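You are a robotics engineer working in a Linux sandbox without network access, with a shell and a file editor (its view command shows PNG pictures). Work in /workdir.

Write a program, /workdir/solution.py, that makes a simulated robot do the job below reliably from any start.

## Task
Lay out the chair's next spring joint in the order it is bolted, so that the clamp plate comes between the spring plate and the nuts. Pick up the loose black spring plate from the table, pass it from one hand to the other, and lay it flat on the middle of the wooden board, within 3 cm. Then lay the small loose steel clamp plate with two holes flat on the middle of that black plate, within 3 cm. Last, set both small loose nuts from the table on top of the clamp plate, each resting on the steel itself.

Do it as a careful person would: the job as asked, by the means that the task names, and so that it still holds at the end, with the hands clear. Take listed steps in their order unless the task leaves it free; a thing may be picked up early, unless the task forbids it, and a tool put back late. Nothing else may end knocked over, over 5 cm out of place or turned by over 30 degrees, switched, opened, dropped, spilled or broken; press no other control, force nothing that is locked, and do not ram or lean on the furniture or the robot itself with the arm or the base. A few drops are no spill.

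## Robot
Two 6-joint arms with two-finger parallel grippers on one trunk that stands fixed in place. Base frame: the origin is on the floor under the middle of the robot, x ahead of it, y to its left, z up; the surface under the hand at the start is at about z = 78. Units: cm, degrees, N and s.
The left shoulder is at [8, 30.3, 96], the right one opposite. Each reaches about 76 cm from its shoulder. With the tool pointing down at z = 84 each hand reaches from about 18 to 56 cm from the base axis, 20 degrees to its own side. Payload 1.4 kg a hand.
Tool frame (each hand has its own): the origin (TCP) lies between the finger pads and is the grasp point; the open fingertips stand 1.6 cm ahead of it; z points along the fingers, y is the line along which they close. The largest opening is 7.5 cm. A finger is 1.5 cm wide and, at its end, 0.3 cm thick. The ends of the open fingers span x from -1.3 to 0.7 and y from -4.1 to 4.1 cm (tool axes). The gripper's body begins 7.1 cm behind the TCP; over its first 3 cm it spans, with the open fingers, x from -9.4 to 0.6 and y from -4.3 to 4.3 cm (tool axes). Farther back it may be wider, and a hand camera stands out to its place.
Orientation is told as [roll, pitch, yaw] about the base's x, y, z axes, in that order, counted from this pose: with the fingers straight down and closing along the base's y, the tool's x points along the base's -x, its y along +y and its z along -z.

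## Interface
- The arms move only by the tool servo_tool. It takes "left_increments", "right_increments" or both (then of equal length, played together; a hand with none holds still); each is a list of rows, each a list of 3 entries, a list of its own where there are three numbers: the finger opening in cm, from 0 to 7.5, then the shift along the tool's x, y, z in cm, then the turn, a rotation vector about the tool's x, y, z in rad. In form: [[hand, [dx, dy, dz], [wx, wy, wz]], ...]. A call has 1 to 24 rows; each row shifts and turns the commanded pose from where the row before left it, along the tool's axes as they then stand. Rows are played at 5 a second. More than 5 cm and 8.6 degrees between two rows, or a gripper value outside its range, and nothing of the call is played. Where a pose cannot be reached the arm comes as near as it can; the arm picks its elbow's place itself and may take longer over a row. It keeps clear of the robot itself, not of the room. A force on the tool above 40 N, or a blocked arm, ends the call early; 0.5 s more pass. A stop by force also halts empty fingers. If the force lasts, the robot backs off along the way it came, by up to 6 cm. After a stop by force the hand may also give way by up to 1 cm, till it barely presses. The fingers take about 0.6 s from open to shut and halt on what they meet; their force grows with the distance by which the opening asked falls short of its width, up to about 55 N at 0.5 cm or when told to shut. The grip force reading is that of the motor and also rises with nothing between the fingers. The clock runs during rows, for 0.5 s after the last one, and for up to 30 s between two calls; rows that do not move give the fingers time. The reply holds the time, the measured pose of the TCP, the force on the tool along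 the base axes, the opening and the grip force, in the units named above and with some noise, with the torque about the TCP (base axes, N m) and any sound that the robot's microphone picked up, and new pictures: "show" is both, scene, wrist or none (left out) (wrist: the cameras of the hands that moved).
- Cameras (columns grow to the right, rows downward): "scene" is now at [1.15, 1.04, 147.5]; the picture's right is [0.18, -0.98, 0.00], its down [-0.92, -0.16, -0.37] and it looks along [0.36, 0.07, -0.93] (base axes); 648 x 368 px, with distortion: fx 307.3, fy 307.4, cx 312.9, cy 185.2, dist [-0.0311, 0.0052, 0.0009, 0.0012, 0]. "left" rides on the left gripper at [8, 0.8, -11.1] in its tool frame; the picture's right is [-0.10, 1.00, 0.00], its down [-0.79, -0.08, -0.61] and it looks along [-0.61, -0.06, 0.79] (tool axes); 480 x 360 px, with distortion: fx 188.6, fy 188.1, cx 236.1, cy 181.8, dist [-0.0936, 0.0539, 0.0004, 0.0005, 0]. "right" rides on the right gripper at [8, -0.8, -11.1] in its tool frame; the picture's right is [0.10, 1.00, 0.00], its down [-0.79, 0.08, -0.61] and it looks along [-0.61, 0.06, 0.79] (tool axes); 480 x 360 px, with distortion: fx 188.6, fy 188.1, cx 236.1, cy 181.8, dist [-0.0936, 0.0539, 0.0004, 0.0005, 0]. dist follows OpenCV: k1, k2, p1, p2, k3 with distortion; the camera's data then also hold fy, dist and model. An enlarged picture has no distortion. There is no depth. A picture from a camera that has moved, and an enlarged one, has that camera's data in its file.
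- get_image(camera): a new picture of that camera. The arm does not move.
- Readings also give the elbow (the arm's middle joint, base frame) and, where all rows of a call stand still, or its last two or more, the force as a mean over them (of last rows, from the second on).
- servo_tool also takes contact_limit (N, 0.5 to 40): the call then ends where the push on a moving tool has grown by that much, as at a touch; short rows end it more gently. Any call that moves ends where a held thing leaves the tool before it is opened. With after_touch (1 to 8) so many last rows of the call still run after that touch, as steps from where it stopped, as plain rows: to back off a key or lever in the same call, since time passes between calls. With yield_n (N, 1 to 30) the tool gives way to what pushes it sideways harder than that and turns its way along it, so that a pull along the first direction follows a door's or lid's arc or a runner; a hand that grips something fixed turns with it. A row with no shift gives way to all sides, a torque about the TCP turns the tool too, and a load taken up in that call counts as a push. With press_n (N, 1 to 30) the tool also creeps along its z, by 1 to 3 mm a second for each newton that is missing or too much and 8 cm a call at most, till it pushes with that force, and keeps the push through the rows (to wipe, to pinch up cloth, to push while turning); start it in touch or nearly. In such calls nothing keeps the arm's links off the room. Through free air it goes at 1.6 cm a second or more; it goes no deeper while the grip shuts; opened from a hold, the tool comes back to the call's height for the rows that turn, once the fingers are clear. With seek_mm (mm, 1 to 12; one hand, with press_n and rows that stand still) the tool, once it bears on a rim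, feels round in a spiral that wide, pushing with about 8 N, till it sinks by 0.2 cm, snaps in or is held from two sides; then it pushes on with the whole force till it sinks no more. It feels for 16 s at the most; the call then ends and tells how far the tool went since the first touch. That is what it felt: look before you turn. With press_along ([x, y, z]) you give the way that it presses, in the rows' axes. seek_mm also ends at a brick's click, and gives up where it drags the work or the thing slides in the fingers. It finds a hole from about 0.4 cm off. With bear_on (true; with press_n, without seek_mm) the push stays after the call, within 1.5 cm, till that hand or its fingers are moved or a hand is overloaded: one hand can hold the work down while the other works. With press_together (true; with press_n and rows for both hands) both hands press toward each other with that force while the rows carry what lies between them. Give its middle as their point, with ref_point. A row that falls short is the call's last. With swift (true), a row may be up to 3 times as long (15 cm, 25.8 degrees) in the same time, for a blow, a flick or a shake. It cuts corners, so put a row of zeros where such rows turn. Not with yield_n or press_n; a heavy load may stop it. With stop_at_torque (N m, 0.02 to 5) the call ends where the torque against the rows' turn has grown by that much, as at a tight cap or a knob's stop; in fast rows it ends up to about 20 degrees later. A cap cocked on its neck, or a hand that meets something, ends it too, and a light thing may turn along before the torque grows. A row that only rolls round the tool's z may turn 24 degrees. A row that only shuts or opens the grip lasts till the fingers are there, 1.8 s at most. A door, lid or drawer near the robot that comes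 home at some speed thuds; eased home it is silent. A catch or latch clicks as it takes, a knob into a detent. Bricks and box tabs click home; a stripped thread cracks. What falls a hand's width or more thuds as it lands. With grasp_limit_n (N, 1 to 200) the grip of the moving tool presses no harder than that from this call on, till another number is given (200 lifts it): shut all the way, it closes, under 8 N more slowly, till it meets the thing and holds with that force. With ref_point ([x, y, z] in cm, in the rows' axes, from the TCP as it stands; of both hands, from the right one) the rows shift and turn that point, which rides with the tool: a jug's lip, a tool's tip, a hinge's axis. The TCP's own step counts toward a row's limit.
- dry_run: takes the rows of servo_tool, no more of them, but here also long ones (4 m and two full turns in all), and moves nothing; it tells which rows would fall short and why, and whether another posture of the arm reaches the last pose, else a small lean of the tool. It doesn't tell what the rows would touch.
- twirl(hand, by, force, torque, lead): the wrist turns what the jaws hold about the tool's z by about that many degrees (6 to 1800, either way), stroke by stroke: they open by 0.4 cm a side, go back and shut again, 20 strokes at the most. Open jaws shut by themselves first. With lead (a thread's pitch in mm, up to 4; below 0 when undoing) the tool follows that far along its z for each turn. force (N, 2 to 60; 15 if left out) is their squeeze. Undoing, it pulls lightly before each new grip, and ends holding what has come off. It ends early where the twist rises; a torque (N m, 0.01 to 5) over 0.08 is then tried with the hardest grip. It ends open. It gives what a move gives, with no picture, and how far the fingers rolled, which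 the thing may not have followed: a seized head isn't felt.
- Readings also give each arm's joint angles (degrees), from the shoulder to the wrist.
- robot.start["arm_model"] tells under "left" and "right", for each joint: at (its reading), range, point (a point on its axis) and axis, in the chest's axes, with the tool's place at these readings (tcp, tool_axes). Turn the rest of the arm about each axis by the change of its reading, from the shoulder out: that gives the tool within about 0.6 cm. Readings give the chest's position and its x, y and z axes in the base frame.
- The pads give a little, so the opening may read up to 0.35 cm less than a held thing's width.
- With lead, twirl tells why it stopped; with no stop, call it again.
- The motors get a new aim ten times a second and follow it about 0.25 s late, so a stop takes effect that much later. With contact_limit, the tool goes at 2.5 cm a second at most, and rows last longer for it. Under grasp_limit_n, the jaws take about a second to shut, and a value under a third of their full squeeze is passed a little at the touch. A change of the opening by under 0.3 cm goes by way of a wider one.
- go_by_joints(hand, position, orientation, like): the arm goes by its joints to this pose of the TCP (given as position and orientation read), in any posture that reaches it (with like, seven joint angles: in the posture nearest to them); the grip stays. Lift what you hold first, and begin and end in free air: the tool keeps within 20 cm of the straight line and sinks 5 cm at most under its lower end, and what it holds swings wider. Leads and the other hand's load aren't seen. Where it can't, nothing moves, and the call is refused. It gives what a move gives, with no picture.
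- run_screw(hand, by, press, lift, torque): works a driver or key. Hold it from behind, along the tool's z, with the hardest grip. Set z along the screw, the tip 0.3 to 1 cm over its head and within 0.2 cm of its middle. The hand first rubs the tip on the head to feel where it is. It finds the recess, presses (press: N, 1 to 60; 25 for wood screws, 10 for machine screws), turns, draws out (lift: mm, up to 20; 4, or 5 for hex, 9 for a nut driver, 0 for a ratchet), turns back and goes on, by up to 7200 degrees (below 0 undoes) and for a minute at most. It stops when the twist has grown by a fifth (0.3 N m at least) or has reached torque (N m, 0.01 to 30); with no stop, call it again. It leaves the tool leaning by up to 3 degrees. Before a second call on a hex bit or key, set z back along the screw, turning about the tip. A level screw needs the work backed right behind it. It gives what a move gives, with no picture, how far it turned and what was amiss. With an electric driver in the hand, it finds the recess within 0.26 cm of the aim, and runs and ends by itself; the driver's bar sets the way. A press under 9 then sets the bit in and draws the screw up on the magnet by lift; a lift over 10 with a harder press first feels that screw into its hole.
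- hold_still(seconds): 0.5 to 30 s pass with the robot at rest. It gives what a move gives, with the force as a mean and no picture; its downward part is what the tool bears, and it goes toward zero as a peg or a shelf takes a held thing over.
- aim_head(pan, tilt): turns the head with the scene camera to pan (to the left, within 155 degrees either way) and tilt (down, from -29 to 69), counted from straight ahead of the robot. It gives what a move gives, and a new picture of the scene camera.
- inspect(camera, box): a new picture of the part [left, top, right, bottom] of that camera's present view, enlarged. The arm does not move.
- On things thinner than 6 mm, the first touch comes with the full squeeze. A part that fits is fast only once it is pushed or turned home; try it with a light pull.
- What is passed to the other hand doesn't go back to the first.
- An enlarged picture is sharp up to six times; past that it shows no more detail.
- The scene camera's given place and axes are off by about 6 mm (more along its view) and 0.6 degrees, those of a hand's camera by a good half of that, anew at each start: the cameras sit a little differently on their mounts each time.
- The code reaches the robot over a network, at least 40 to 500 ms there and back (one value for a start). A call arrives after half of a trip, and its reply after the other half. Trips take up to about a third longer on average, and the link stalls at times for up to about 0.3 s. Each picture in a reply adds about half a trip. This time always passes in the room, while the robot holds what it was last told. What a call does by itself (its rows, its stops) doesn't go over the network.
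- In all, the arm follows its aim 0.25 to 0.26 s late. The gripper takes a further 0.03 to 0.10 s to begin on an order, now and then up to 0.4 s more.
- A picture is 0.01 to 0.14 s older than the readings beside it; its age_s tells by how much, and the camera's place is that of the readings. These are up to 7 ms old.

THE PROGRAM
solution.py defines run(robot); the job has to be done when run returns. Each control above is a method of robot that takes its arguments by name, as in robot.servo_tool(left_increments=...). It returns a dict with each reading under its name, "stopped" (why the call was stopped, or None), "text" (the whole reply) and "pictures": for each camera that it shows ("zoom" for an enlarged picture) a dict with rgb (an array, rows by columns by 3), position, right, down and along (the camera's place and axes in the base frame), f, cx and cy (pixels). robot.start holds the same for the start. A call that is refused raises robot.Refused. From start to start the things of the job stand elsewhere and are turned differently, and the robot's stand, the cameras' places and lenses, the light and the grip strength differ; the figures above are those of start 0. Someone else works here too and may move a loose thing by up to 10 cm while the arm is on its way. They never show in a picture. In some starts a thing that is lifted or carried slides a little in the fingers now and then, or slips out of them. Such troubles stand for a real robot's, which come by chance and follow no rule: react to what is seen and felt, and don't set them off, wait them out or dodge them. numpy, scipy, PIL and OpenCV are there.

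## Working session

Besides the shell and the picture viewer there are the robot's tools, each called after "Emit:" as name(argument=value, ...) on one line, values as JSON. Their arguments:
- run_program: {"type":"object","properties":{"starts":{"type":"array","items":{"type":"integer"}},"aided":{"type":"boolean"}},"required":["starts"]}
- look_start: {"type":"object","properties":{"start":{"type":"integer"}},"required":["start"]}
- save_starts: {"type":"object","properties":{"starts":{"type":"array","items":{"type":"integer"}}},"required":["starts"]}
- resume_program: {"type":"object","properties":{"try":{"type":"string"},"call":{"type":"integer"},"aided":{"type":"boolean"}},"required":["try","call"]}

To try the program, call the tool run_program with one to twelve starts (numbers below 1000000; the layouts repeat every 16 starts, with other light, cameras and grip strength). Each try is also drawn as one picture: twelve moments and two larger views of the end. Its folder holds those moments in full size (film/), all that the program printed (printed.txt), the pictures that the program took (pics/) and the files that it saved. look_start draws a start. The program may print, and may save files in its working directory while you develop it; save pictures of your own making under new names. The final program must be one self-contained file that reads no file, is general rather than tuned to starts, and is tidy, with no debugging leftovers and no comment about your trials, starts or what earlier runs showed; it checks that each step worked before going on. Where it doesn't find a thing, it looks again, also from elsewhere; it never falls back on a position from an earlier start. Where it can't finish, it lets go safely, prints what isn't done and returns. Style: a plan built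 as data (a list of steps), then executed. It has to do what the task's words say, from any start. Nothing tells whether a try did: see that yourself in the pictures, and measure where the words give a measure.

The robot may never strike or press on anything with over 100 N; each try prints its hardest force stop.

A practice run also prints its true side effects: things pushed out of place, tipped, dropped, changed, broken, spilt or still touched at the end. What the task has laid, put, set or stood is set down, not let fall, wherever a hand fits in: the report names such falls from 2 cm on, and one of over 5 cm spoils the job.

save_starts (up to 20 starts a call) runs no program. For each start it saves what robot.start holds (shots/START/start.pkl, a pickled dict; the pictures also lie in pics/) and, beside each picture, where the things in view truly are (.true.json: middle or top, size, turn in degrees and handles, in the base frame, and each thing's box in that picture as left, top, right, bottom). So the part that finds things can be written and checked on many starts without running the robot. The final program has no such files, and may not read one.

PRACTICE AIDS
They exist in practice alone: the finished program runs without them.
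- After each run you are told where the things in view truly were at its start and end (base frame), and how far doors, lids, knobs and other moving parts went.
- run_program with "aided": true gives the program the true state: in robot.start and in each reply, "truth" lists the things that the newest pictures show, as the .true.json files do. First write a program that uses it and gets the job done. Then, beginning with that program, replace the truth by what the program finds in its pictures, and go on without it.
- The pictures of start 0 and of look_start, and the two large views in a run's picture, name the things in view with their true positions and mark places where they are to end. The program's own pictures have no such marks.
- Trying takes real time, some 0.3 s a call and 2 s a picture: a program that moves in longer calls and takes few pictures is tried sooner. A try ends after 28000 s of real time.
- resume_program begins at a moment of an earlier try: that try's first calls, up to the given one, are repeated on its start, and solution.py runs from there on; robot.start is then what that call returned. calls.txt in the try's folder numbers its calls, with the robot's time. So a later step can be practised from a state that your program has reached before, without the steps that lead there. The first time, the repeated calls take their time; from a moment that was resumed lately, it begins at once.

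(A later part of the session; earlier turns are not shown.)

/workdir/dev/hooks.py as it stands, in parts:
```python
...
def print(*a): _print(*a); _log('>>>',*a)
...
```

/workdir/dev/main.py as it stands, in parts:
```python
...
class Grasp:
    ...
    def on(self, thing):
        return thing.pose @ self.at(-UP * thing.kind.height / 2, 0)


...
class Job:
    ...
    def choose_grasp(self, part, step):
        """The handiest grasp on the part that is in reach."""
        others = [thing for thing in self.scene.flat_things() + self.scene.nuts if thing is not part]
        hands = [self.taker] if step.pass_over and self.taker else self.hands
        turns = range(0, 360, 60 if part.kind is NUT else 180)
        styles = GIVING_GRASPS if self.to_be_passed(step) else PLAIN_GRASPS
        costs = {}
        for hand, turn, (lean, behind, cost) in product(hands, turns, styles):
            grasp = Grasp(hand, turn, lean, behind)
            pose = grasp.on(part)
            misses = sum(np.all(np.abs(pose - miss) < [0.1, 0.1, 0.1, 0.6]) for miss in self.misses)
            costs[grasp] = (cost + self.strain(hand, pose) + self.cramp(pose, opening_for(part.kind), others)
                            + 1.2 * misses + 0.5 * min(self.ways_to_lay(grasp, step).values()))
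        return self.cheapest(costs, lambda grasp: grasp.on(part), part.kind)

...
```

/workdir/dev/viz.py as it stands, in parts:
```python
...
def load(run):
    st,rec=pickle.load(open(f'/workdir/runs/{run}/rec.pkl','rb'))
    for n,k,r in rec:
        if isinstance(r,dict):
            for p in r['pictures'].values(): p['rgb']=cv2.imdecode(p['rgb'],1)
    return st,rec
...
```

```bash
cd /workdir && python - <<'E'
import json,glob
for s in range(16):
    seen={}
    for f in glob.glob(f'shots/{s}/pics/*.true.json'):
        for t in json.load(open(f))['things']:
            seen[t['name']]=t
    o=[]
    for k in seen:
        if k in('new spring plate','backing board'):
            t=seen[k]; o.append((k[:7],t.get('centre') or t.get('top'),t.get('yaw')))
    print(s,sorted(o))
E
cat dev/hooks.py | head -70
```

```text
0 [('backing', [40.0, 9.0, 79.8], -90.0), ('new spr', [36.9, -15.1, 78.3], 0.0)]
1 [('backing', [40.0, 4.0, 79.8], -90.0), ('new spr', [35.7, -25.7, 78.3], 0.0)]
2 [('backing', [50.0, 4.0, 79.8], -90.0), ('new spr', [48.1, -37.3, 78.3], 0.0)]
3 [('backing', [45.0, 4.0, 79.8], -90.0), ('new spr', [42.0, -36.4, 78.3], 0.0)]
4 [('backing', [50.0, 4.0, 79.8], -90.0), ('new spr', [46.5, -32.1, 78.3], 0.0)]
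5 [('backing', [45.0, 9.0, 79.8], -90.0), ('new spr', [42.5, -28.9, 78.3], 0.0)]
6 [('backing', [40.0, 4.0, 79.8], -90.0), ('new spr', [37.7, -17.8, 78.3], 0.0)]
7 [('backing', [50.0, -1.0, 79.8], -90.0), ('new spr', [46.5, -20.4, 78.3], 0.0)]
8 [('backing', [40.0, 4.0, 79.8], -90.0), ('new spr', [38.4, -23.5, 78.3], 0.0)]
9 [('backing', [45.0, -1.0, 79.8], -90.0), ('new spr', [41.2, -41.9, 78.3], 0.0)]
10 [('backing', [45.0, -1.0, 79.8], -90.0), ('new spr', [43.7, -19.7, 78.3], 0.0)]
11 [('backing', [45.0, 4.0, 79.8], -90.0), ('new spr', [42.1, -30.2, 78.3], 0.0)]
12 [('backing', [50.0, 4.0, 79.8], -90.0), ('new spr', [45.8, -31.6, 78.3], 0.0)]
13 [('backing', [45.0, -1.0, 79.8], -90.0), ('new spr', [41.1, -23.7, 78.3], 0.0)]
14 [('backing', [40.0, -1.0, 79.8], -90.0), ('new spr', [36.6, -40.1, 78.3], 0.0)]
15 [('backing', [45.0, 4.0, 79.8], -90.0), ('new spr', [43.3, -27.5, 78.3], 0.0)]


# ======== development logging only
import pickle as _pk, traceback as _tb
np.set_printoptions(precision=2,suppress=True,linewidth=200)
_LOG=[]; _REC=[]
def _log(*a): _LOG.append(' '.join(str(x) for x in a))
def _P(p): return f"{p[:3,3]}{Rotation.from_matrix(p[:3,:3]).as_euler('xyz',degrees=True).round(1)}"
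def _T(t): return 'None' if t is None else t.kind.name+_P(t.pose)
def _nz(): return sum(1 for r in _REC if r[0]=='inspect')-1
class _Rec:
    def __init__(s,r): s._r=r; s.start=r.start; s.Refused=r.Refused
    def __getattr__(s,n):
        def f(**k):
            try: r=getattr(s._r,n)(**k)
            except s.Refused as e: _REC.append((n,k,str(e))); raise
            _REC.append((n,k,dict(r,pictures={c:dict(p,rgb=cv2.imencode('.png',p['rgb'])[1]) for c,p in (r.get('pictures') or {}).items()})))
            extra=[l for l in r['text'].split('\n') if n=='servo_tool' and not l.startswith(('left_','right_','time','chest','head','left joints','right joints'))]
            if n=='dry_run' and 'short' in r['text']: _log('    dry',r['text'][:130])
            if extra: _log('   !!',extra)
            if n=='inspect' and r.get('truth') and k['camera']!='scene': _log('      truth',*[f"{t['name'][-9:-4]}{t['centre']}{t['yaw']:.0f}/{t['tilt']}" for t in r['truth'] if t['name'].endswith(('plate','nut'))])
            return r
        return f
def _wrap(o,n,after):
    g=o[n] if isinstance(o,dict) else getattr(o,n)
    def f(*a,**k):
        r=g(*a,**k); after(r,*a,**k); return r
    o.__setitem__(n,f) if isinstance(o,dict) else setattr(o,n,f)
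_wrap(Hand,'go',lambda r,h,t,*a,**k:_log(f'  #{len(_REC)} t{_REC[-1][2]["time"]}',h.name[0],'go',_P(t),'err',h.position-t[:3,3],'lag',h.lag,'F',_REC[-1][2][h.name+'_wrist_force'],'w',h.width,'mx',round(h.wrist_motor(h.pose)[0],1)))
_wrap(Hand,'set_opening',lambda r,h,o,*a,**k:_log(f'  #{len(_REC)}',h.name[0],'GRIP',round(o,2),'w',h.width,'N',_REC[-1][2][h.name+'_gripper_force'],_P(h.pose)))
_wrap(Hand,'look',lambda r,h,*a,**k:_log(f'    z{_nz()}',h.name[0],'look',_P(h.pose),'off',h.offset,np.degrees(turn_vector(h.twist)).round(1)))
_wrap(Hand,'calibrate',lambda r,h,*a:_log(f'    z{_nz()}',h.name[0],'FINGERS',h.calibrated,round(float(h.table_warmth),3),h.mount[:3,3]))
_wrap(Job,'sight',lambda r,*a,**k:_log('    sight',_T(r)))
_wrap(Job,'cheapest',lambda r,*a,**k:_log('  GRASP',r.hand.name,r.turn,r.lean,r.behind))
_wrap(Scene,'survey',lambda r,s,*a,**k:_log(f'SURVEY z{_nz()}',s.height_error and round(s.height_error,2),*[_T(t) for t in list(s.things.values())+s.nuts]))
_wrap(globals(),'match_edges',lambda r,v,*a,**k:(v.pose[2,3]<120 or r[0]>.4) and _log(f'      edges z{_nz()} {r[0]:.2f}',_T(r[1])))
_wrap(globals(),'fit_outline',lambda r,v,t,reach,fr=None,*a,**k:v.pose[2,3]<120 and _log(f'      fit {r[0]:.2f}',_T(r[1])))
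_print=print
def print(*a): _print(*a); _log('>>>',*a)
_run=run
def run(robot):
    try: _run(_Rec(robot))
    except Exception: _log(_tb.format_exc()); raise
    finally:
        if type(robot).__name__!='Replay':
            open('log.txt','w').write('\n'.join(_LOG)+'\n'); _pk.dump((robot.start,_REC),open('rec.pkl','wb'))
```

```bash
cd /workdir && sed 's/hands = \[self.taker\] if step.pass_over and self.taker else self.hands/hands = [self.taker] if step.pass_over and self.taker else (self.hands[:1] if step.pass_over else self.hands)/' dev/main.py > /tmp/left.py && diff dev/main.py /tmp/left.py; cat /tmp/left.py dev/hooks.py > solution.py && python -c "import solution" && echo ok
```

```text
948c948
<         hands = [self.taker] if step.pass_over and self.taker else self.hands
---
>         hands = [self.taker] if step.pass_over and self.taker else (self.hands[:1] if step.pass_over else self.hands)
ok
```

Emit:
run_program(starts=[0,6,10], aided=true)

```text
start 0: the program ran to its end; ended at 190 s after 151 calls; force stops 0; side effects: none; picture: runs/019_start0/film.png
truly, at the start (base frame, cm): new spring plate middle [36.9, -15.1, 78.3], turned 0.0 degrees; backing board top [40.0, 9.0, 79.8], turned -90.0 degrees; loose clamp plate middle [31.3, 21.2, 78.2], turned 0.0 degrees; swivel rocker chair middle [75.0, 34.1, 106.3], turned -114.0 degrees; combination spanner middle [67.0, -4.2, 78.3], turned -172.0 degrees; release button of the drill battery middle [67.0, -7.1, 80.7], slid to -0.0 (shut 0.0, open 0.2); drill battery middle [66.4, -11.9, 80.8], turned 87.0 degrees
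truly, at the end (base frame, cm): new spring plate middle [40.0, 8.7, 80.1], turned -104.0 degrees; backing board top [40.0, 9.0, 79.8], turned -90.0 degrees; loose clamp plate middle [40.1, 8.5, 80.6], turned 30.0 degrees; upper rear outer nut middle [39.5, 9.3, 81.1], turned -119.0 degrees; upper rear inner nut middle [40.5, 7.5, 81.1], turned -122.0 degrees
truly, parts that move: release button of the drill battery slides from 0 (shut) to 2 (open) mm: -0 at the start, -0 to -0 on the way, -0 at the end; drill trigger slides from 0 (shut) to 8 (open) mm: -0 at the start, -0 to -0 on the way, -0 at the end; drill direction switch slides from -4 (shut) to 4 (open) mm: -3.5 at the start, -3.5 to -3.5 on the way, -3.5 at the end; drill chuck turns from 0 (shut) to 360 (open) degrees: -0 at the start, -0 to -0 on the way, -0 at the end
pass the spring plate over and lay it on the board
lay the clamp plate on the spring plate
set the first nut on the clamp plate
set the second nut on the clamp plate

start 6: the program ran to its end; ended at 222 s after 149 calls; force stops 0; side effects: none; picture: runs/019_start6/film.png
truly, at the start (base frame, cm): new spring plate middle [37.7, -17.8, 78.3], turned 0.0 degrees; backing board top [40.0, 4.0, 79.8], turned -90.0 degrees; loose clamp plate middle [32.2, 21.9, 78.2], turned 0.0 degrees; swivel rocker chair middle [75.0, 29.1, 106.3], turned -114.0 degrees; combination spanner middle [67.0, -9.2, 78.3], turned -172.0 degrees; release button of the drill battery middle [67.0, -12.1, 80.7], slid to -0.0 (shut 0.0, open 0.2); drill battery middle [66.4, -16.9, 80.8], turned 87.0 degrees
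truly, at the end (base frame, cm): new spring plate middle [40.2, 3.7, 80.1], turned -104.0 degrees; backing board top [40.0, 4.0, 79.8], turned -90.0 degrees; loose clamp plate middle [40.5, 3.2, 80.6], turned 31.0 degrees; upper rear outer nut middle [39.8, 4.1, 81.1], turned -119.0 degrees; upper rear inner nut middle [41.0, 2.2, 81.1], turned -119.0 degrees; combination spanner middle [59.5, 65.0, 78.3], turned -78.0 degrees
truly, parts that move: release button of the drill battery slides from 0 (shut) to 2 (open) mm: -0 at the start, -0 to -0 on the way, -0 at the end; drill trigger slides from 0 (shut) to 8 (open) mm: -0 at the start, -0 to -0 on the way, -0 at the end; drill direction switch slides from -4 (shut) to 4 (open) mm: -3.5 at the start, -3.5 to -3.5 on the way, -3.5 at the end; drill chuck turns from 0 (shut) to 360 (open) degrees: -0 at the start, -0 to -0 on the way, -0 at the end
pass the spring plate over and lay it on the board
lay the clamp plate on the spring plate
set the first nut on the clamp plate
set the second nut on the clamp plate

start 10: the program ran to its end; ended at 54 s after 99 calls; force stops 0; side effects: none; picture: runs/019_start10/film.png
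truly, at the start (base frame, cm): new spring plate middle [43.7, -19.7, 78.3], turned 0.0 degrees; backing board top [45.0, -1.0, 79.8], turned -90.0 degrees; loose clamp plate middle [38.0, 13.0, 78.2], turned 0.0 degrees
truly, at the end (base frame, cm): new spring plate middle [43.7, -19.7, 78.3], turned 0.0 degrees; backing board top [45.0, -1.0, 79.8], turned -90.0 degrees; loose clamp plate middle [38.0, 13.0, 78.2], turned 0.0 degrees; upper rear outer nut middle [45.0, 19.0, 78.3], turned -90.0 degrees; upper rear inner nut middle [50.0, 14.0, 78.3], turned -90.0 degrees
pass the spring plate over and lay it on the board
  setback: the spring plate is out of reach
pass the spring plate over and lay it on the board
  setback: the spring plate is out of reach
pass the spring plate over and lay it on the board
  setback: the spring plate is out of reach
pass the spring plate over and lay it on the board
  setback: the spring plate is out of reach
pass the spring plate over and lay it on the board
  setback: the spring plate is out of reach
pass the spring plate over and lay it on the board
  setback: the spring plate is out of reach
pass the spring plate over and lay it on the board
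  setback: the spring plate is out of reach
not done: pass the spring plate over and lay it on the board
not done: lay the clamp plate on the spring plate
not done: set the first nut on the clamp plate
not done: set the second nut on the clamp plate
```

```bash
cd /workdir && cp dev/main.py solution.py && python -c "import solution" && cmp dev/main.py solution.py && echo final
```

```text
final
```

Emit:
run_program(starts=[4000,4001,4002,4003,4004,4005,4006,4007,4008,4009,4010,4011])

```text
start 4000: the program ran to its end; ended at 217 s after 145 calls; force stops 0; side effects: none; picture: runs/020_start4000/film.png
truly, at the start (base frame, cm): new spring plate middle [36.9, -15.1, 78.3], turned 0.0 degrees; backing board top [40.0, 9.0, 79.8], turned -90.0 degrees; loose clamp plate middle [31.3, 21.2, 78.2], turned 0.0 degrees; combination spanner middle [67.0, -4.2, 78.3], turned -172.0 degrees; drill battery middle [66.4, -11.9, 80.8], turned 87.0 degrees
truly, at the end (base frame, cm): new spring plate middle [40.0, 9.3, 80.1], turned 119.0 degrees; backing board top [40.0, 9.0, 79.8], turned -90.0 degrees; loose clamp plate middle [39.8, 8.8, 80.6], turned 43.0 degrees; upper rear outer nut middle [39.1, 9.6, 81.1], turned -108.0 degrees; upper rear inner nut middle [40.6, 8.2, 81.1], turned -105.0 degrees
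truly, parts that move: drill trigger slides from 0 (shut) to 8 (open) mm: -0 at the start, -0 to -0 on the way, -0 at the end; drill direction switch slides from -4 (shut) to 4 (open) mm: -3.5 at the start, -3.5 to -3.5 on the way, -3.5 at the end; release button of the drill battery slides from 0 (shut) to 2 (open) mm: -0 at the start, -0 to -0 on the way, -0 at the end; drill chuck turns from 0 (shut) to 360 (open) degrees: -0 at the start, -0 to -0 on the way, -0 at the end
pass the spring plate over and lay it on the board
lay the clamp plate on the spring plate
set the first nut on the clamp plate
set the second nut on the clamp plate

start 4001: the program ran to its end; ended at 242 s after 161 calls; force stops 0; side effects: none; picture: runs/020_start4001/film.png
truly, at the start (base frame, cm): new spring plate middle [35.7, -25.7, 78.3], turned 0.0 degrees; backing board top [40.0, 4.0, 79.8], turned -90.0 degrees; loose clamp plate middle [33.5, 21.0, 78.2], turned 0.0 degrees; combination spanner middle [67.0, -9.2, 78.3], turned -172.0 degrees; drill battery middle [66.4, -16.9, 80.8], turned 87.0 degrees
truly, at the end (base frame, cm): new spring plate middle [39.8, 4.1, 80.1], turned 120.0 degrees; backing board top [40.0, 4.0, 79.8], turned -90.0 degrees; loose clamp plate middle [39.9, 3.8, 80.6], turned 30.0 degrees; upper rear outer nut middle [39.0, 4.8, 81.1], turned -118.0 degrees; upper rear inner nut middle [40.4, 2.9, 81.1], turned -120.0 degrees; combination spanner middle [59.5, 65.0, 78.3], turned -78.0 degrees
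truly, parts that move: drill trigger slides from 0 (shut) to 8 (open) mm: -0 at the start, -0 to -0 on the way, -0 at the end; release button of the drill battery slides from 0 (shut) to 2 (open) mm: -0 at the start, -0 to -0 on the way, -0 at the end; drill direction switch slides from -4 (shut) to 4 (open) mm: -3.5 at the start, -3.5 to -3.5 on the way, -3.5 at the end; drill chuck turns from 0 (shut) to 360 (open) degrees: -0 at the start, -0 to -0 on the way, -0 at the end
pass the spring plate over and lay it on the board
lay the clamp plate on the spring plate
set the first nut on the clamp plate
set the second nut on the clamp plate
  setback: the nut is not where it was
set the second nut on the clamp plate

start 4002: the program ran to its end; ended at 274 s after 168 calls; force stops 0; side effects: none; picture: runs/020_start4002/film.png
truly, at the start (base frame, cm): new spring plate middle [48.1, -37.3, 78.3], turned 0.0 degrees; backing board top [50.0, 4.0, 79.8], turned -90.0 degrees; loose clamp plate middle [43.0, 18.0, 78.2], turned 0.0 degrees
truly, at the end (base frame, cm): new spring plate middle [50.0, 3.8, 80.1], turned 119.0 degrees; backing board top [50.0, 4.0, 79.8], turned -90.0 degrees; loose clamp plate middle [50.1, 3.6, 80.6], turned 45.0 degrees; upper rear outer nut middle [49.0, 4.6, 81.1], turned -104.0 degrees; upper rear inner nut middle [50.5, 3.1, 81.1], turned -107.0 degrees
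truly, parts that move: drill trigger slides from 0 (shut) to 8 (open) mm: -0 at the start, -0 to -0 on the way, -0 at the end; drill direction switch slides from -4 (shut) to 4 (open) mm: -3.5 at the start, -3.5 to -3.5 on the way, -3.5 at the end; release button of the drill battery slides from 0 (shut) to 2 (open) mm: -0 at the start, -0 to -0 on the way, -0 at the end; drill chuck turns from 0 (shut) to 360 (open) degrees: -0 at the start, -0 to -0 on the way, -0 at the end
pass the spring plate over and lay it on the board
lay the clamp plate on the spring plate
set the first nut on the clamp plate
  setback: the nut is not where it was
set the first nut on the clamp plate
set the second nut on the clamp plate

start 4003: the program ran to its end; ended at 228 s after 149 calls; force stops 0; side effects: none; picture: runs/020_start4003/film.png
truly, at the start (base frame, cm): new spring plate middle [42.0, -36.4, 78.3], turned 0.0 degrees; backing board top [45.0, 4.0, 79.8], turned -90.0 degrees; loose clamp plate middle [37.0, 20.5, 78.2], turned 0.0 degrees
truly, at the end (base frame, cm): new spring plate middle [44.9, 4.1, 80.1], turned 120.0 degrees; backing board top [45.0, 4.0, 79.8], turned -90.0 degrees; loose clamp plate middle [45.2, 3.7, 80.6], turned 30.0 degrees; upper rear outer nut middle [44.3, 4.9, 81.1], turned -120.0 degrees; upper rear inner nut middle [45.7, 3.0, 81.1], turned -119.0 degrees
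truly, parts that move: release button of the drill battery slides from 0 (shut) to 2 (open) mm: -0 at the start, -0 to -0 on the way, -0 at the end; drill trigger slides from 0 (shut) to 8 (open) mm: -0 at the start, -0 to -0 on the way, -0 at the end; drill direction switch slides from -4 (shut) to 4 (open) mm: -3.5 at the start, -3.5 to -3.5 on the way, -3.5 at the end; drill chuck turns from 0 (shut) to 360 (open) degrees: -0 at the start, -0 to -0 on the way, -0 at the end
pass the spring plate over and lay it on the board
lay the clamp plate on the spring plate
set the first nut on the clamp plate
set the second nut on the clamp plate

start 4004: the program ran to its end; ended at 270 s after 170 calls; force stops 0; side effects: none; picture: runs/020_start4004/film.png
truly, at the start (base frame, cm): new spring plate middle [46.5, -32.1, 78.3], turned 0.0 degrees; backing board top [50.0, 4.0, 79.8], turned -90.0 degrees; loose clamp plate middle [41.1, 17.9, 78.2], turned 0.0 degrees
truly, at the end (base frame, cm): new spring plate middle [45.4, -3.7, 80.1], turned 91.0 degrees; backing board top [45.3, -3.4, 79.8], turned -90.0 degrees; loose clamp plate middle [45.3, -3.9, 80.6], turned 1.0 degrees; upper rear outer nut middle [45.2, -2.5, 81.1], turned -150.0 degrees; upper rear inner nut middle [45.3, -4.8, 81.1], turned -149.0 degrees
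truly, parts that move: drill trigger slides from 0 (shut) to 8 (open) mm: -0 at the start, -0 to -0 on the way, -0 at the end; release button of the drill battery slides from 0 (shut) to 2 (open) mm: -0 at the start, -0 to -0 on the way, -0 at the end
pass the spring plate over and lay it on the board
lay the clamp plate on the spring plate
set the first nut on the clamp plate
set the second nut on the clamp plate

start 4005: the program ran to its end; ended at 211 s after 151 calls; force stops 0; side effects: none; picture: runs/020_start4005/film.png
truly, at the start (base frame, cm): new spring plate middle [42.5, -28.9, 78.3], turned 0.0 degrees; backing board top [45.0, 9.0, 79.8], turned -90.0 degrees; loose clamp plate middle [36.6, 21.5, 78.2], turned 0.0 degrees
truly, at the end (base frame, cm): new spring plate middle [45.0, 8.7, 80.1], turned 119.0 degrees; backing board top [45.0, 9.0, 79.8], turned -90.0 degrees; loose clamp plate middle [45.1, 8.4, 80.6], turned 44.0 degrees; upper rear outer nut middle [44.2, 9.2, 81.1], turned -107.0 degrees; upper rear inner nut middle [45.6, 7.7, 81.1], turned -108.0 degrees
truly, parts that move: drill trigger slides from 0 (shut) to 8 (open) mm: -0 at the start, -0 to -0 on the way, -0 at the end; release button of the drill battery slides from 0 (shut) to 2 (open) mm: -0 at the start, -0 to -0 on the way, -0 at the end; drill chuck turns from 0 (shut) to 360 (open) degrees: -0 at the start, -0 to -0 on the way, -0 at the end; drill direction switch slides from -4 (shut) to 4 (open) mm: -3.5 at the start, -3.5 to -3.5 on the way, -3.5 at the end
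pass the spring plate over and lay it on the board
lay the clamp plate on the spring plate
set the first nut on the clamp plate
set the second nut on the clamp plate

start 4006: the program ran to its end; ended at 186 s after 148 calls; force stops 0; side effects: none; picture: runs/020_start4006/film.png
truly, at the start (base frame, cm): new spring plate middle [37.7, -17.8, 78.3], turned 0.0 degrees; backing board top [40.0, 4.0, 79.8], turned -90.0 degrees; loose clamp plate middle [32.2, 21.9, 78.2], turned 0.0 degrees; combination spanner middle [67.0, -9.2, 78.3], turned -172.0 degrees; drill battery middle [66.4, -16.9, 80.8], turned 87.0 degrees; ball-pein hammer middle [68.2, 1.2, 79.3], turned -158.0 degrees
truly, at the end (base frame, cm): new spring plate middle [40.1, 4.1, 80.1], turned 104.0 degrees; backing board top [40.0, 4.0, 79.8], turned -90.0 degrees; loose clamp plate middle [40.0, 4.1, 80.6], turned 29.0 degrees; upper rear outer nut middle [39.4, 5.0, 81.1], turned -121.0 degrees; upper rear inner nut middle [40.5, 3.1, 81.1], turned -121.0 degrees; combination spanner middle [59.5, 65.0, 78.3], turned -78.0 degrees
truly, parts that move: drill trigger slides from 0 (shut) to 8 (open) mm: -0 at the start, -0 to -0 on the way, -0 at the end; drill direction switch slides from -4 (shut) to 4 (open) mm: -3.5 at the start, -3.5 to -3.5 on the way, -3.5 at the end; release button of the drill battery slides from 0 (shut) to 2 (open) mm: -0 at the start, -0 to -0 on the way, -0 at the end; drill chuck turns from 0 (shut) to 360 (open) degrees: -0 at the start, -0 to -0 on the way, -0 at the end
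pass the spring plate over and lay it on the board
lay the clamp plate on the spring plate
set the first nut on the clamp plate
set the second nut on the clamp plate

start 4007: the program ran to its end; ended at 209 s after 151 calls; force stops 0; side effects: none; picture: runs/020_start4007/film.png
truly, at the start (base frame, cm): new spring plate middle [46.5, -20.4, 78.3], turned 0.0 degrees; backing board top [50.0, -1.0, 79.8], turned -90.0 degrees; loose clamp plate middle [41.1, 15.8, 78.2], turned 0.0 degrees
truly, at the end (base frame, cm): new spring plate middle [50.1, -0.9, 80.1], turned 105.0 degrees; backing board top [50.0, -1.0, 79.8], turned -90.0 degrees; loose clamp plate middle [50.1, -1.0, 80.6], turned 32.0 degrees; upper rear outer nut middle [49.1, 0.1, 81.1], turned -119.0 degrees; upper rear inner nut middle [50.3, -1.6, 81.1], turned -118.0 degrees
truly, parts that move: release button of the drill battery slides from 0 (shut) to 2 (open) mm: -0 at the start, -0 to -0 on the way, -0 at the end; drill trigger slides from 0 (shut) to 8 (open) mm: -0 at the start, -0 to -0 on the way, -0 at the end; drill chuck turns from 0 (shut) to 360 (open) degrees: -0 at the start, -0 to -0 on the way, -0 at the end; drill direction switch slides from -4 (shut) to 4 (open) mm: -3.5 at the start, -3.5 to -3.5 on the way, -3.5 at the end
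pass the spring plate over and lay it on the board
lay the clamp plate on the spring plate
set the first nut on the clamp plate
set the second nut on the clamp plate

start 4008: the program ran to its end; ended at 236 s after 157 calls; force stops 0; side effects: none; picture: runs/020_start4008/film.png
truly, at the start (base frame, cm): new spring plate middle [38.4, -23.5, 78.3], turned 0.0 degrees; backing board top [40.0, 4.0, 79.8], turned -90.0 degrees; loose clamp plate middle [32.8, 21.8, 78.2], turned 0.0 degrees; swivel rocker chair middle [75.0, 29.1, 106.3], turned -114.0 degrees
truly, at the end (base frame, cm): new spring plate middle [34.7, -2.7, 80.1], turned 88.0 degrees; backing board top [34.6, -2.7, 79.8], turned -92.0 degrees; loose clamp plate middle [34.1, -2.9, 80.6], turned -1.0 degrees; upper rear outer nut middle [34.1, -1.7, 81.1], turned -151.0 degrees; upper rear inner nut middle [34.2, -4.0, 81.1], turned -151.0 degrees; combination spanner middle [59.5, 65.0, 78.3], turned -78.0 degrees
truly, parts that move: release button of the drill battery slides from 0 (shut) to 2 (open) mm: -0 at the start, -0 to -0 on the way, -0 at the end; drill trigger slides from 0 (shut) to 8 (open) mm: -0 at the start, -0 to -0 on the way, -0 at the end; drill direction switch slides from -4 (shut) to 4 (open) mm: -3.5 at the start, -3.5 to -3.5 on the way, -3.5 at the end
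pass the spring plate over and lay it on the board
lay the clamp plate on the spring plate
set the first nut on the clamp plate
set the second nut on the clamp plate

start 4009: the program ran to its end; ended at 212 s after 152 calls; force stops 0; side effects: none; picture: runs/020_start4009/film.png
truly, at the start (base frame, cm): new spring plate middle [41.2, -41.9, 78.3], turned 0.0 degrees; backing board top [45.0, -1.0, 79.8], turned -90.0 degrees; loose clamp plate middle [36.4, 15.1, 78.2], turned 0.0 degrees; combination spanner middle [72.0, -14.2, 78.3], turned -172.0 degrees
truly, at the end (base frame, cm): new spring plate middle [45.1, -1.0, 80.1], turned 105.0 degrees; backing board top [45.0, -1.0, 79.8], turned -90.0 degrees; loose clamp plate middle [45.1, -1.2, 80.6], turned 30.0 degrees; upper rear outer nut middle [44.4, -0.2, 81.1], turned -120.0 degrees; upper rear inner nut middle [45.5, -2.1, 81.1], turned -119.0 degrees; combination spanner middle [64.5, 60.0, 78.3], turned -78.0 degrees
truly, parts that move: release button of the drill battery slides from 0 (shut) to 2 (open) mm: -0 at the start, -0 to -0 on the way, -0 at the end; drill trigger slides from 0 (shut) to 8 (open) mm: -0 at the start, -0 to -0 on the way, -0 at the end; drill direction switch slides from -4 (shut) to 4 (open) mm: -3.5 at the start, -3.5 to -3.5 on the way, -3.5 at the end; drill chuck turns from 0 (shut) to 360 (open) degrees: -0 at the start, -0 to -0 on the way, -0 at the end
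pass the spring plate over and lay it on the board
lay the clamp plate on the spring plate
set the first nut on the clamp plate
set the second nut on the clamp plate

start 4010: the program ran to its end; ended at 225 s after 148 calls; force stops 0; side effects: none; picture: runs/020_start4010/film.png
truly, at the start (base frame, cm): new spring plate middle [43.7, -19.7, 78.3], turned 0.0 degrees; backing board top [45.0, -1.0, 79.8], turned -90.0 degrees; loose clamp plate middle [38.0, 13.0, 78.2], turned 0.0 degrees
truly, at the end (base frame, cm): new spring plate middle [44.8, -1.0, 80.1], turned 120.0 degrees; backing board top [45.0, -1.0, 79.8], turned -90.0 degrees; loose clamp plate middle [44.8, -1.4, 80.6], turned 30.0 degrees; upper rear outer nut middle [44.1, -0.2, 81.1], turned -121.0 degrees; upper rear inner nut middle [45.3, -2.1, 81.1], turned -121.0 degrees
truly, parts that move: drill trigger slides from 0 (shut) to 8 (open) mm: -0 at the start, -0 to -0 on the way, -0 at the end; drill direction switch slides from -4 (shut) to 4 (open) mm: -3.5 at the start, -3.5 to -3.5 on the way, -3.5 at the end; release button of the drill battery slides from 0 (shut) to 2 (open) mm: -0 at the start, -0 to -0 on the way, -0 at the end; drill chuck turns from 0 (shut) to 360 (open) degrees: -0 at the start, -0 to -0 on the way, -0 at the end
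pass the spring plate over and lay it on the board
lay the clamp plate on the spring plate
set the first nut on the clamp plate
set the second nut on the clamp plate

start 4011: the program ran to its end; ended at 250 s after 147 calls; force stops 0; side effects: none; picture: runs/020_start4011/film.png
truly, at the start (base frame, cm): new spring plate middle [42.1, -30.2, 78.3], turned 0.0 degrees; backing board top [45.0, 4.0, 79.8], turned -90.0 degrees; loose clamp plate middle [36.5, 16.7, 78.2], turned 0.0 degrees
truly, at the end (base frame, cm): new spring plate middle [45.0, 3.9, 80.1], turned 119.0 degrees; backing board top [45.0, 4.0, 79.8], turned -90.0 degrees; loose clamp plate middle [45.0, 3.8, 80.6], turned 44.0 degrees; upper rear outer nut middle [44.1, 4.6, 81.1], turned -107.0 degrees; upper rear inner nut middle [45.5, 3.1, 81.1], turned -107.0 degrees
truly, parts that move: release button of the drill battery slides from 0 (shut) to 2 (open) mm: -0 at the start, -0 to -0 on the way, -0 at the end; drill chuck turns from 0 (shut) to 360 (open) degrees: -0 at the start, -0 to -0 on the way, -0 at the end; drill trigger slides from 0 (shut) to 8 (open) mm: -0 at the start, -0 to -0 on the way, -0 at the end; drill direction switch slides from -4 (shut) to 4 (open) mm: -3.5 at the start, -3.5 to -3.5 on the way, -3.5 at the end
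pass the spring plate over and lay it on the board
lay the clamp plate on the spring plate
set the first nut on the clamp plate
set the second nut on the clamp plate
```

```bash
cd /workdir && cat > dev/measure.py <<'E'
import numpy as np
def show(D):
    for s,(b,p,c,yaw,n1,n2) in D.items():
        b,p,c=map(np.array,(b,p,c)); a=np.radians(yaw); R=np.array([[np.cos(a),np.sin(a)],[-np.sin(a),np.cos(a)]])
        print(s,'plate %.2f clamp %.2f'%(np.linalg.norm(p-b),np.linalg.norm(c-p)),'nuts (across/1.2, along/2.9)',*[(R@(np.array(n)-c)).round(1) for n in (n1,n2)])
E
python - <<'E'
import sys; sys.path.insert(0,'dev')
from measure import show
show({4000:((40,9),(40,9.3),(39.8,8.8),43,(39.1,9.6),(40.6,8.2)),
4001:((40,4),(39.8,4.1),(39.9,3.8),30,(39,4.8),(40.4,2.9)),
4002:((50,4),(50,3.8),(50.1,3.6),45,(49,4.6),(50.5,3.1)),
4003:((45,4),(44.9,4.1),(45.2,3.7),30,(44.3,4.9),(45.7,3)),
4004:((45.3,-3.4),(45.4,-3.7),(45.3,-3.9),1,(45.2,-2.5),(45.3,-4.8)),
4005:((45,9),(45,8.7),(45.1,8.4),44,(44.2,9.2),(45.6,7.7)),
4006:((40,4),(40.1,4.1),(40,4.1),29,(39.4,5),(40.5,3.1)),
4007:((50,-1),(50.1,-.9),(50.1,-1),32,(49.1,.1),(50.3,-1.6)),
4008:((34.6,-2.7),(34.7,-2.7),(34.1,-2.9),-1,(34.1,-1.7),(34.2,-4)),
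4009:((45,-1),(45.1,-1),(45.1,-1.2),30,(44.4,-.2),(45.5,-2.1)),
4010:((45,-1),(44.8,-1),(44.8,-1.4),30,(44.1,-.2),(45.3,-2.1)),
4011:((45,4),(45,3.9),(45,3.8),44,(44.1,4.6),(45.5,3.1))})
E
ls runs/020_start4004
```

```text
4000 plate 0.30 clamp 0.54 nuts (across/1.2, along/2.9) [0.  1.1] [ 0.2 -1. ]
4001 plate 0.22 clamp 0.32 nuts (across/1.2, along/2.9) [-0.3  1.3] [-0. -1.]
4002 plate 0.20 clamp 0.22 nuts (across/1.2, along/2.9) [-0.1  1.5] [-0.1 -0.6]
4003 plate 0.14 clamp 0.50 nuts (across/1.2, along/2.9) [-0.2  1.5] [ 0.1 -0.9]
4004 plate 0.32 clamp 0.22 nuts (across/1.2, along/2.9) [-0.1  1.4] [-0.  -0.9]
4005 plate 0.30 clamp 0.32 nuts (across/1.2, along/2.9) [-0.1  1.2] [-0.1 -0.9]
4006 plate 0.14 clamp 0.10 nuts (across/1.2, along/2.9) [-0.1  1.1] [-0.  -1.1]
4007 plate 0.14 clamp 0.10 nuts (across/1.2, along/2.9) [-0.3  1.5] [-0.1 -0.6]
4008 plate 0.10 clamp 0.63 nuts (across/1.2, along/2.9) [-0.   1.2] [ 0.1 -1.1]
4009 plate 0.10 clamp 0.20 nuts (across/1.2, along/2.9) [-0.1  1.2] [-0.1 -1. ]
4010 plate 0.20 clamp 0.40 nuts (across/1.2, along/2.9) [-0.   1.4] [ 0.1 -0.9]
4011 plate 0.10 clamp 0.10 nuts (across/1.2, along/2.9) [-0.1  1.2] [-0.1 -0.9]
calls.txt
film
film.png
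pics
printed.txt
solution.py
```

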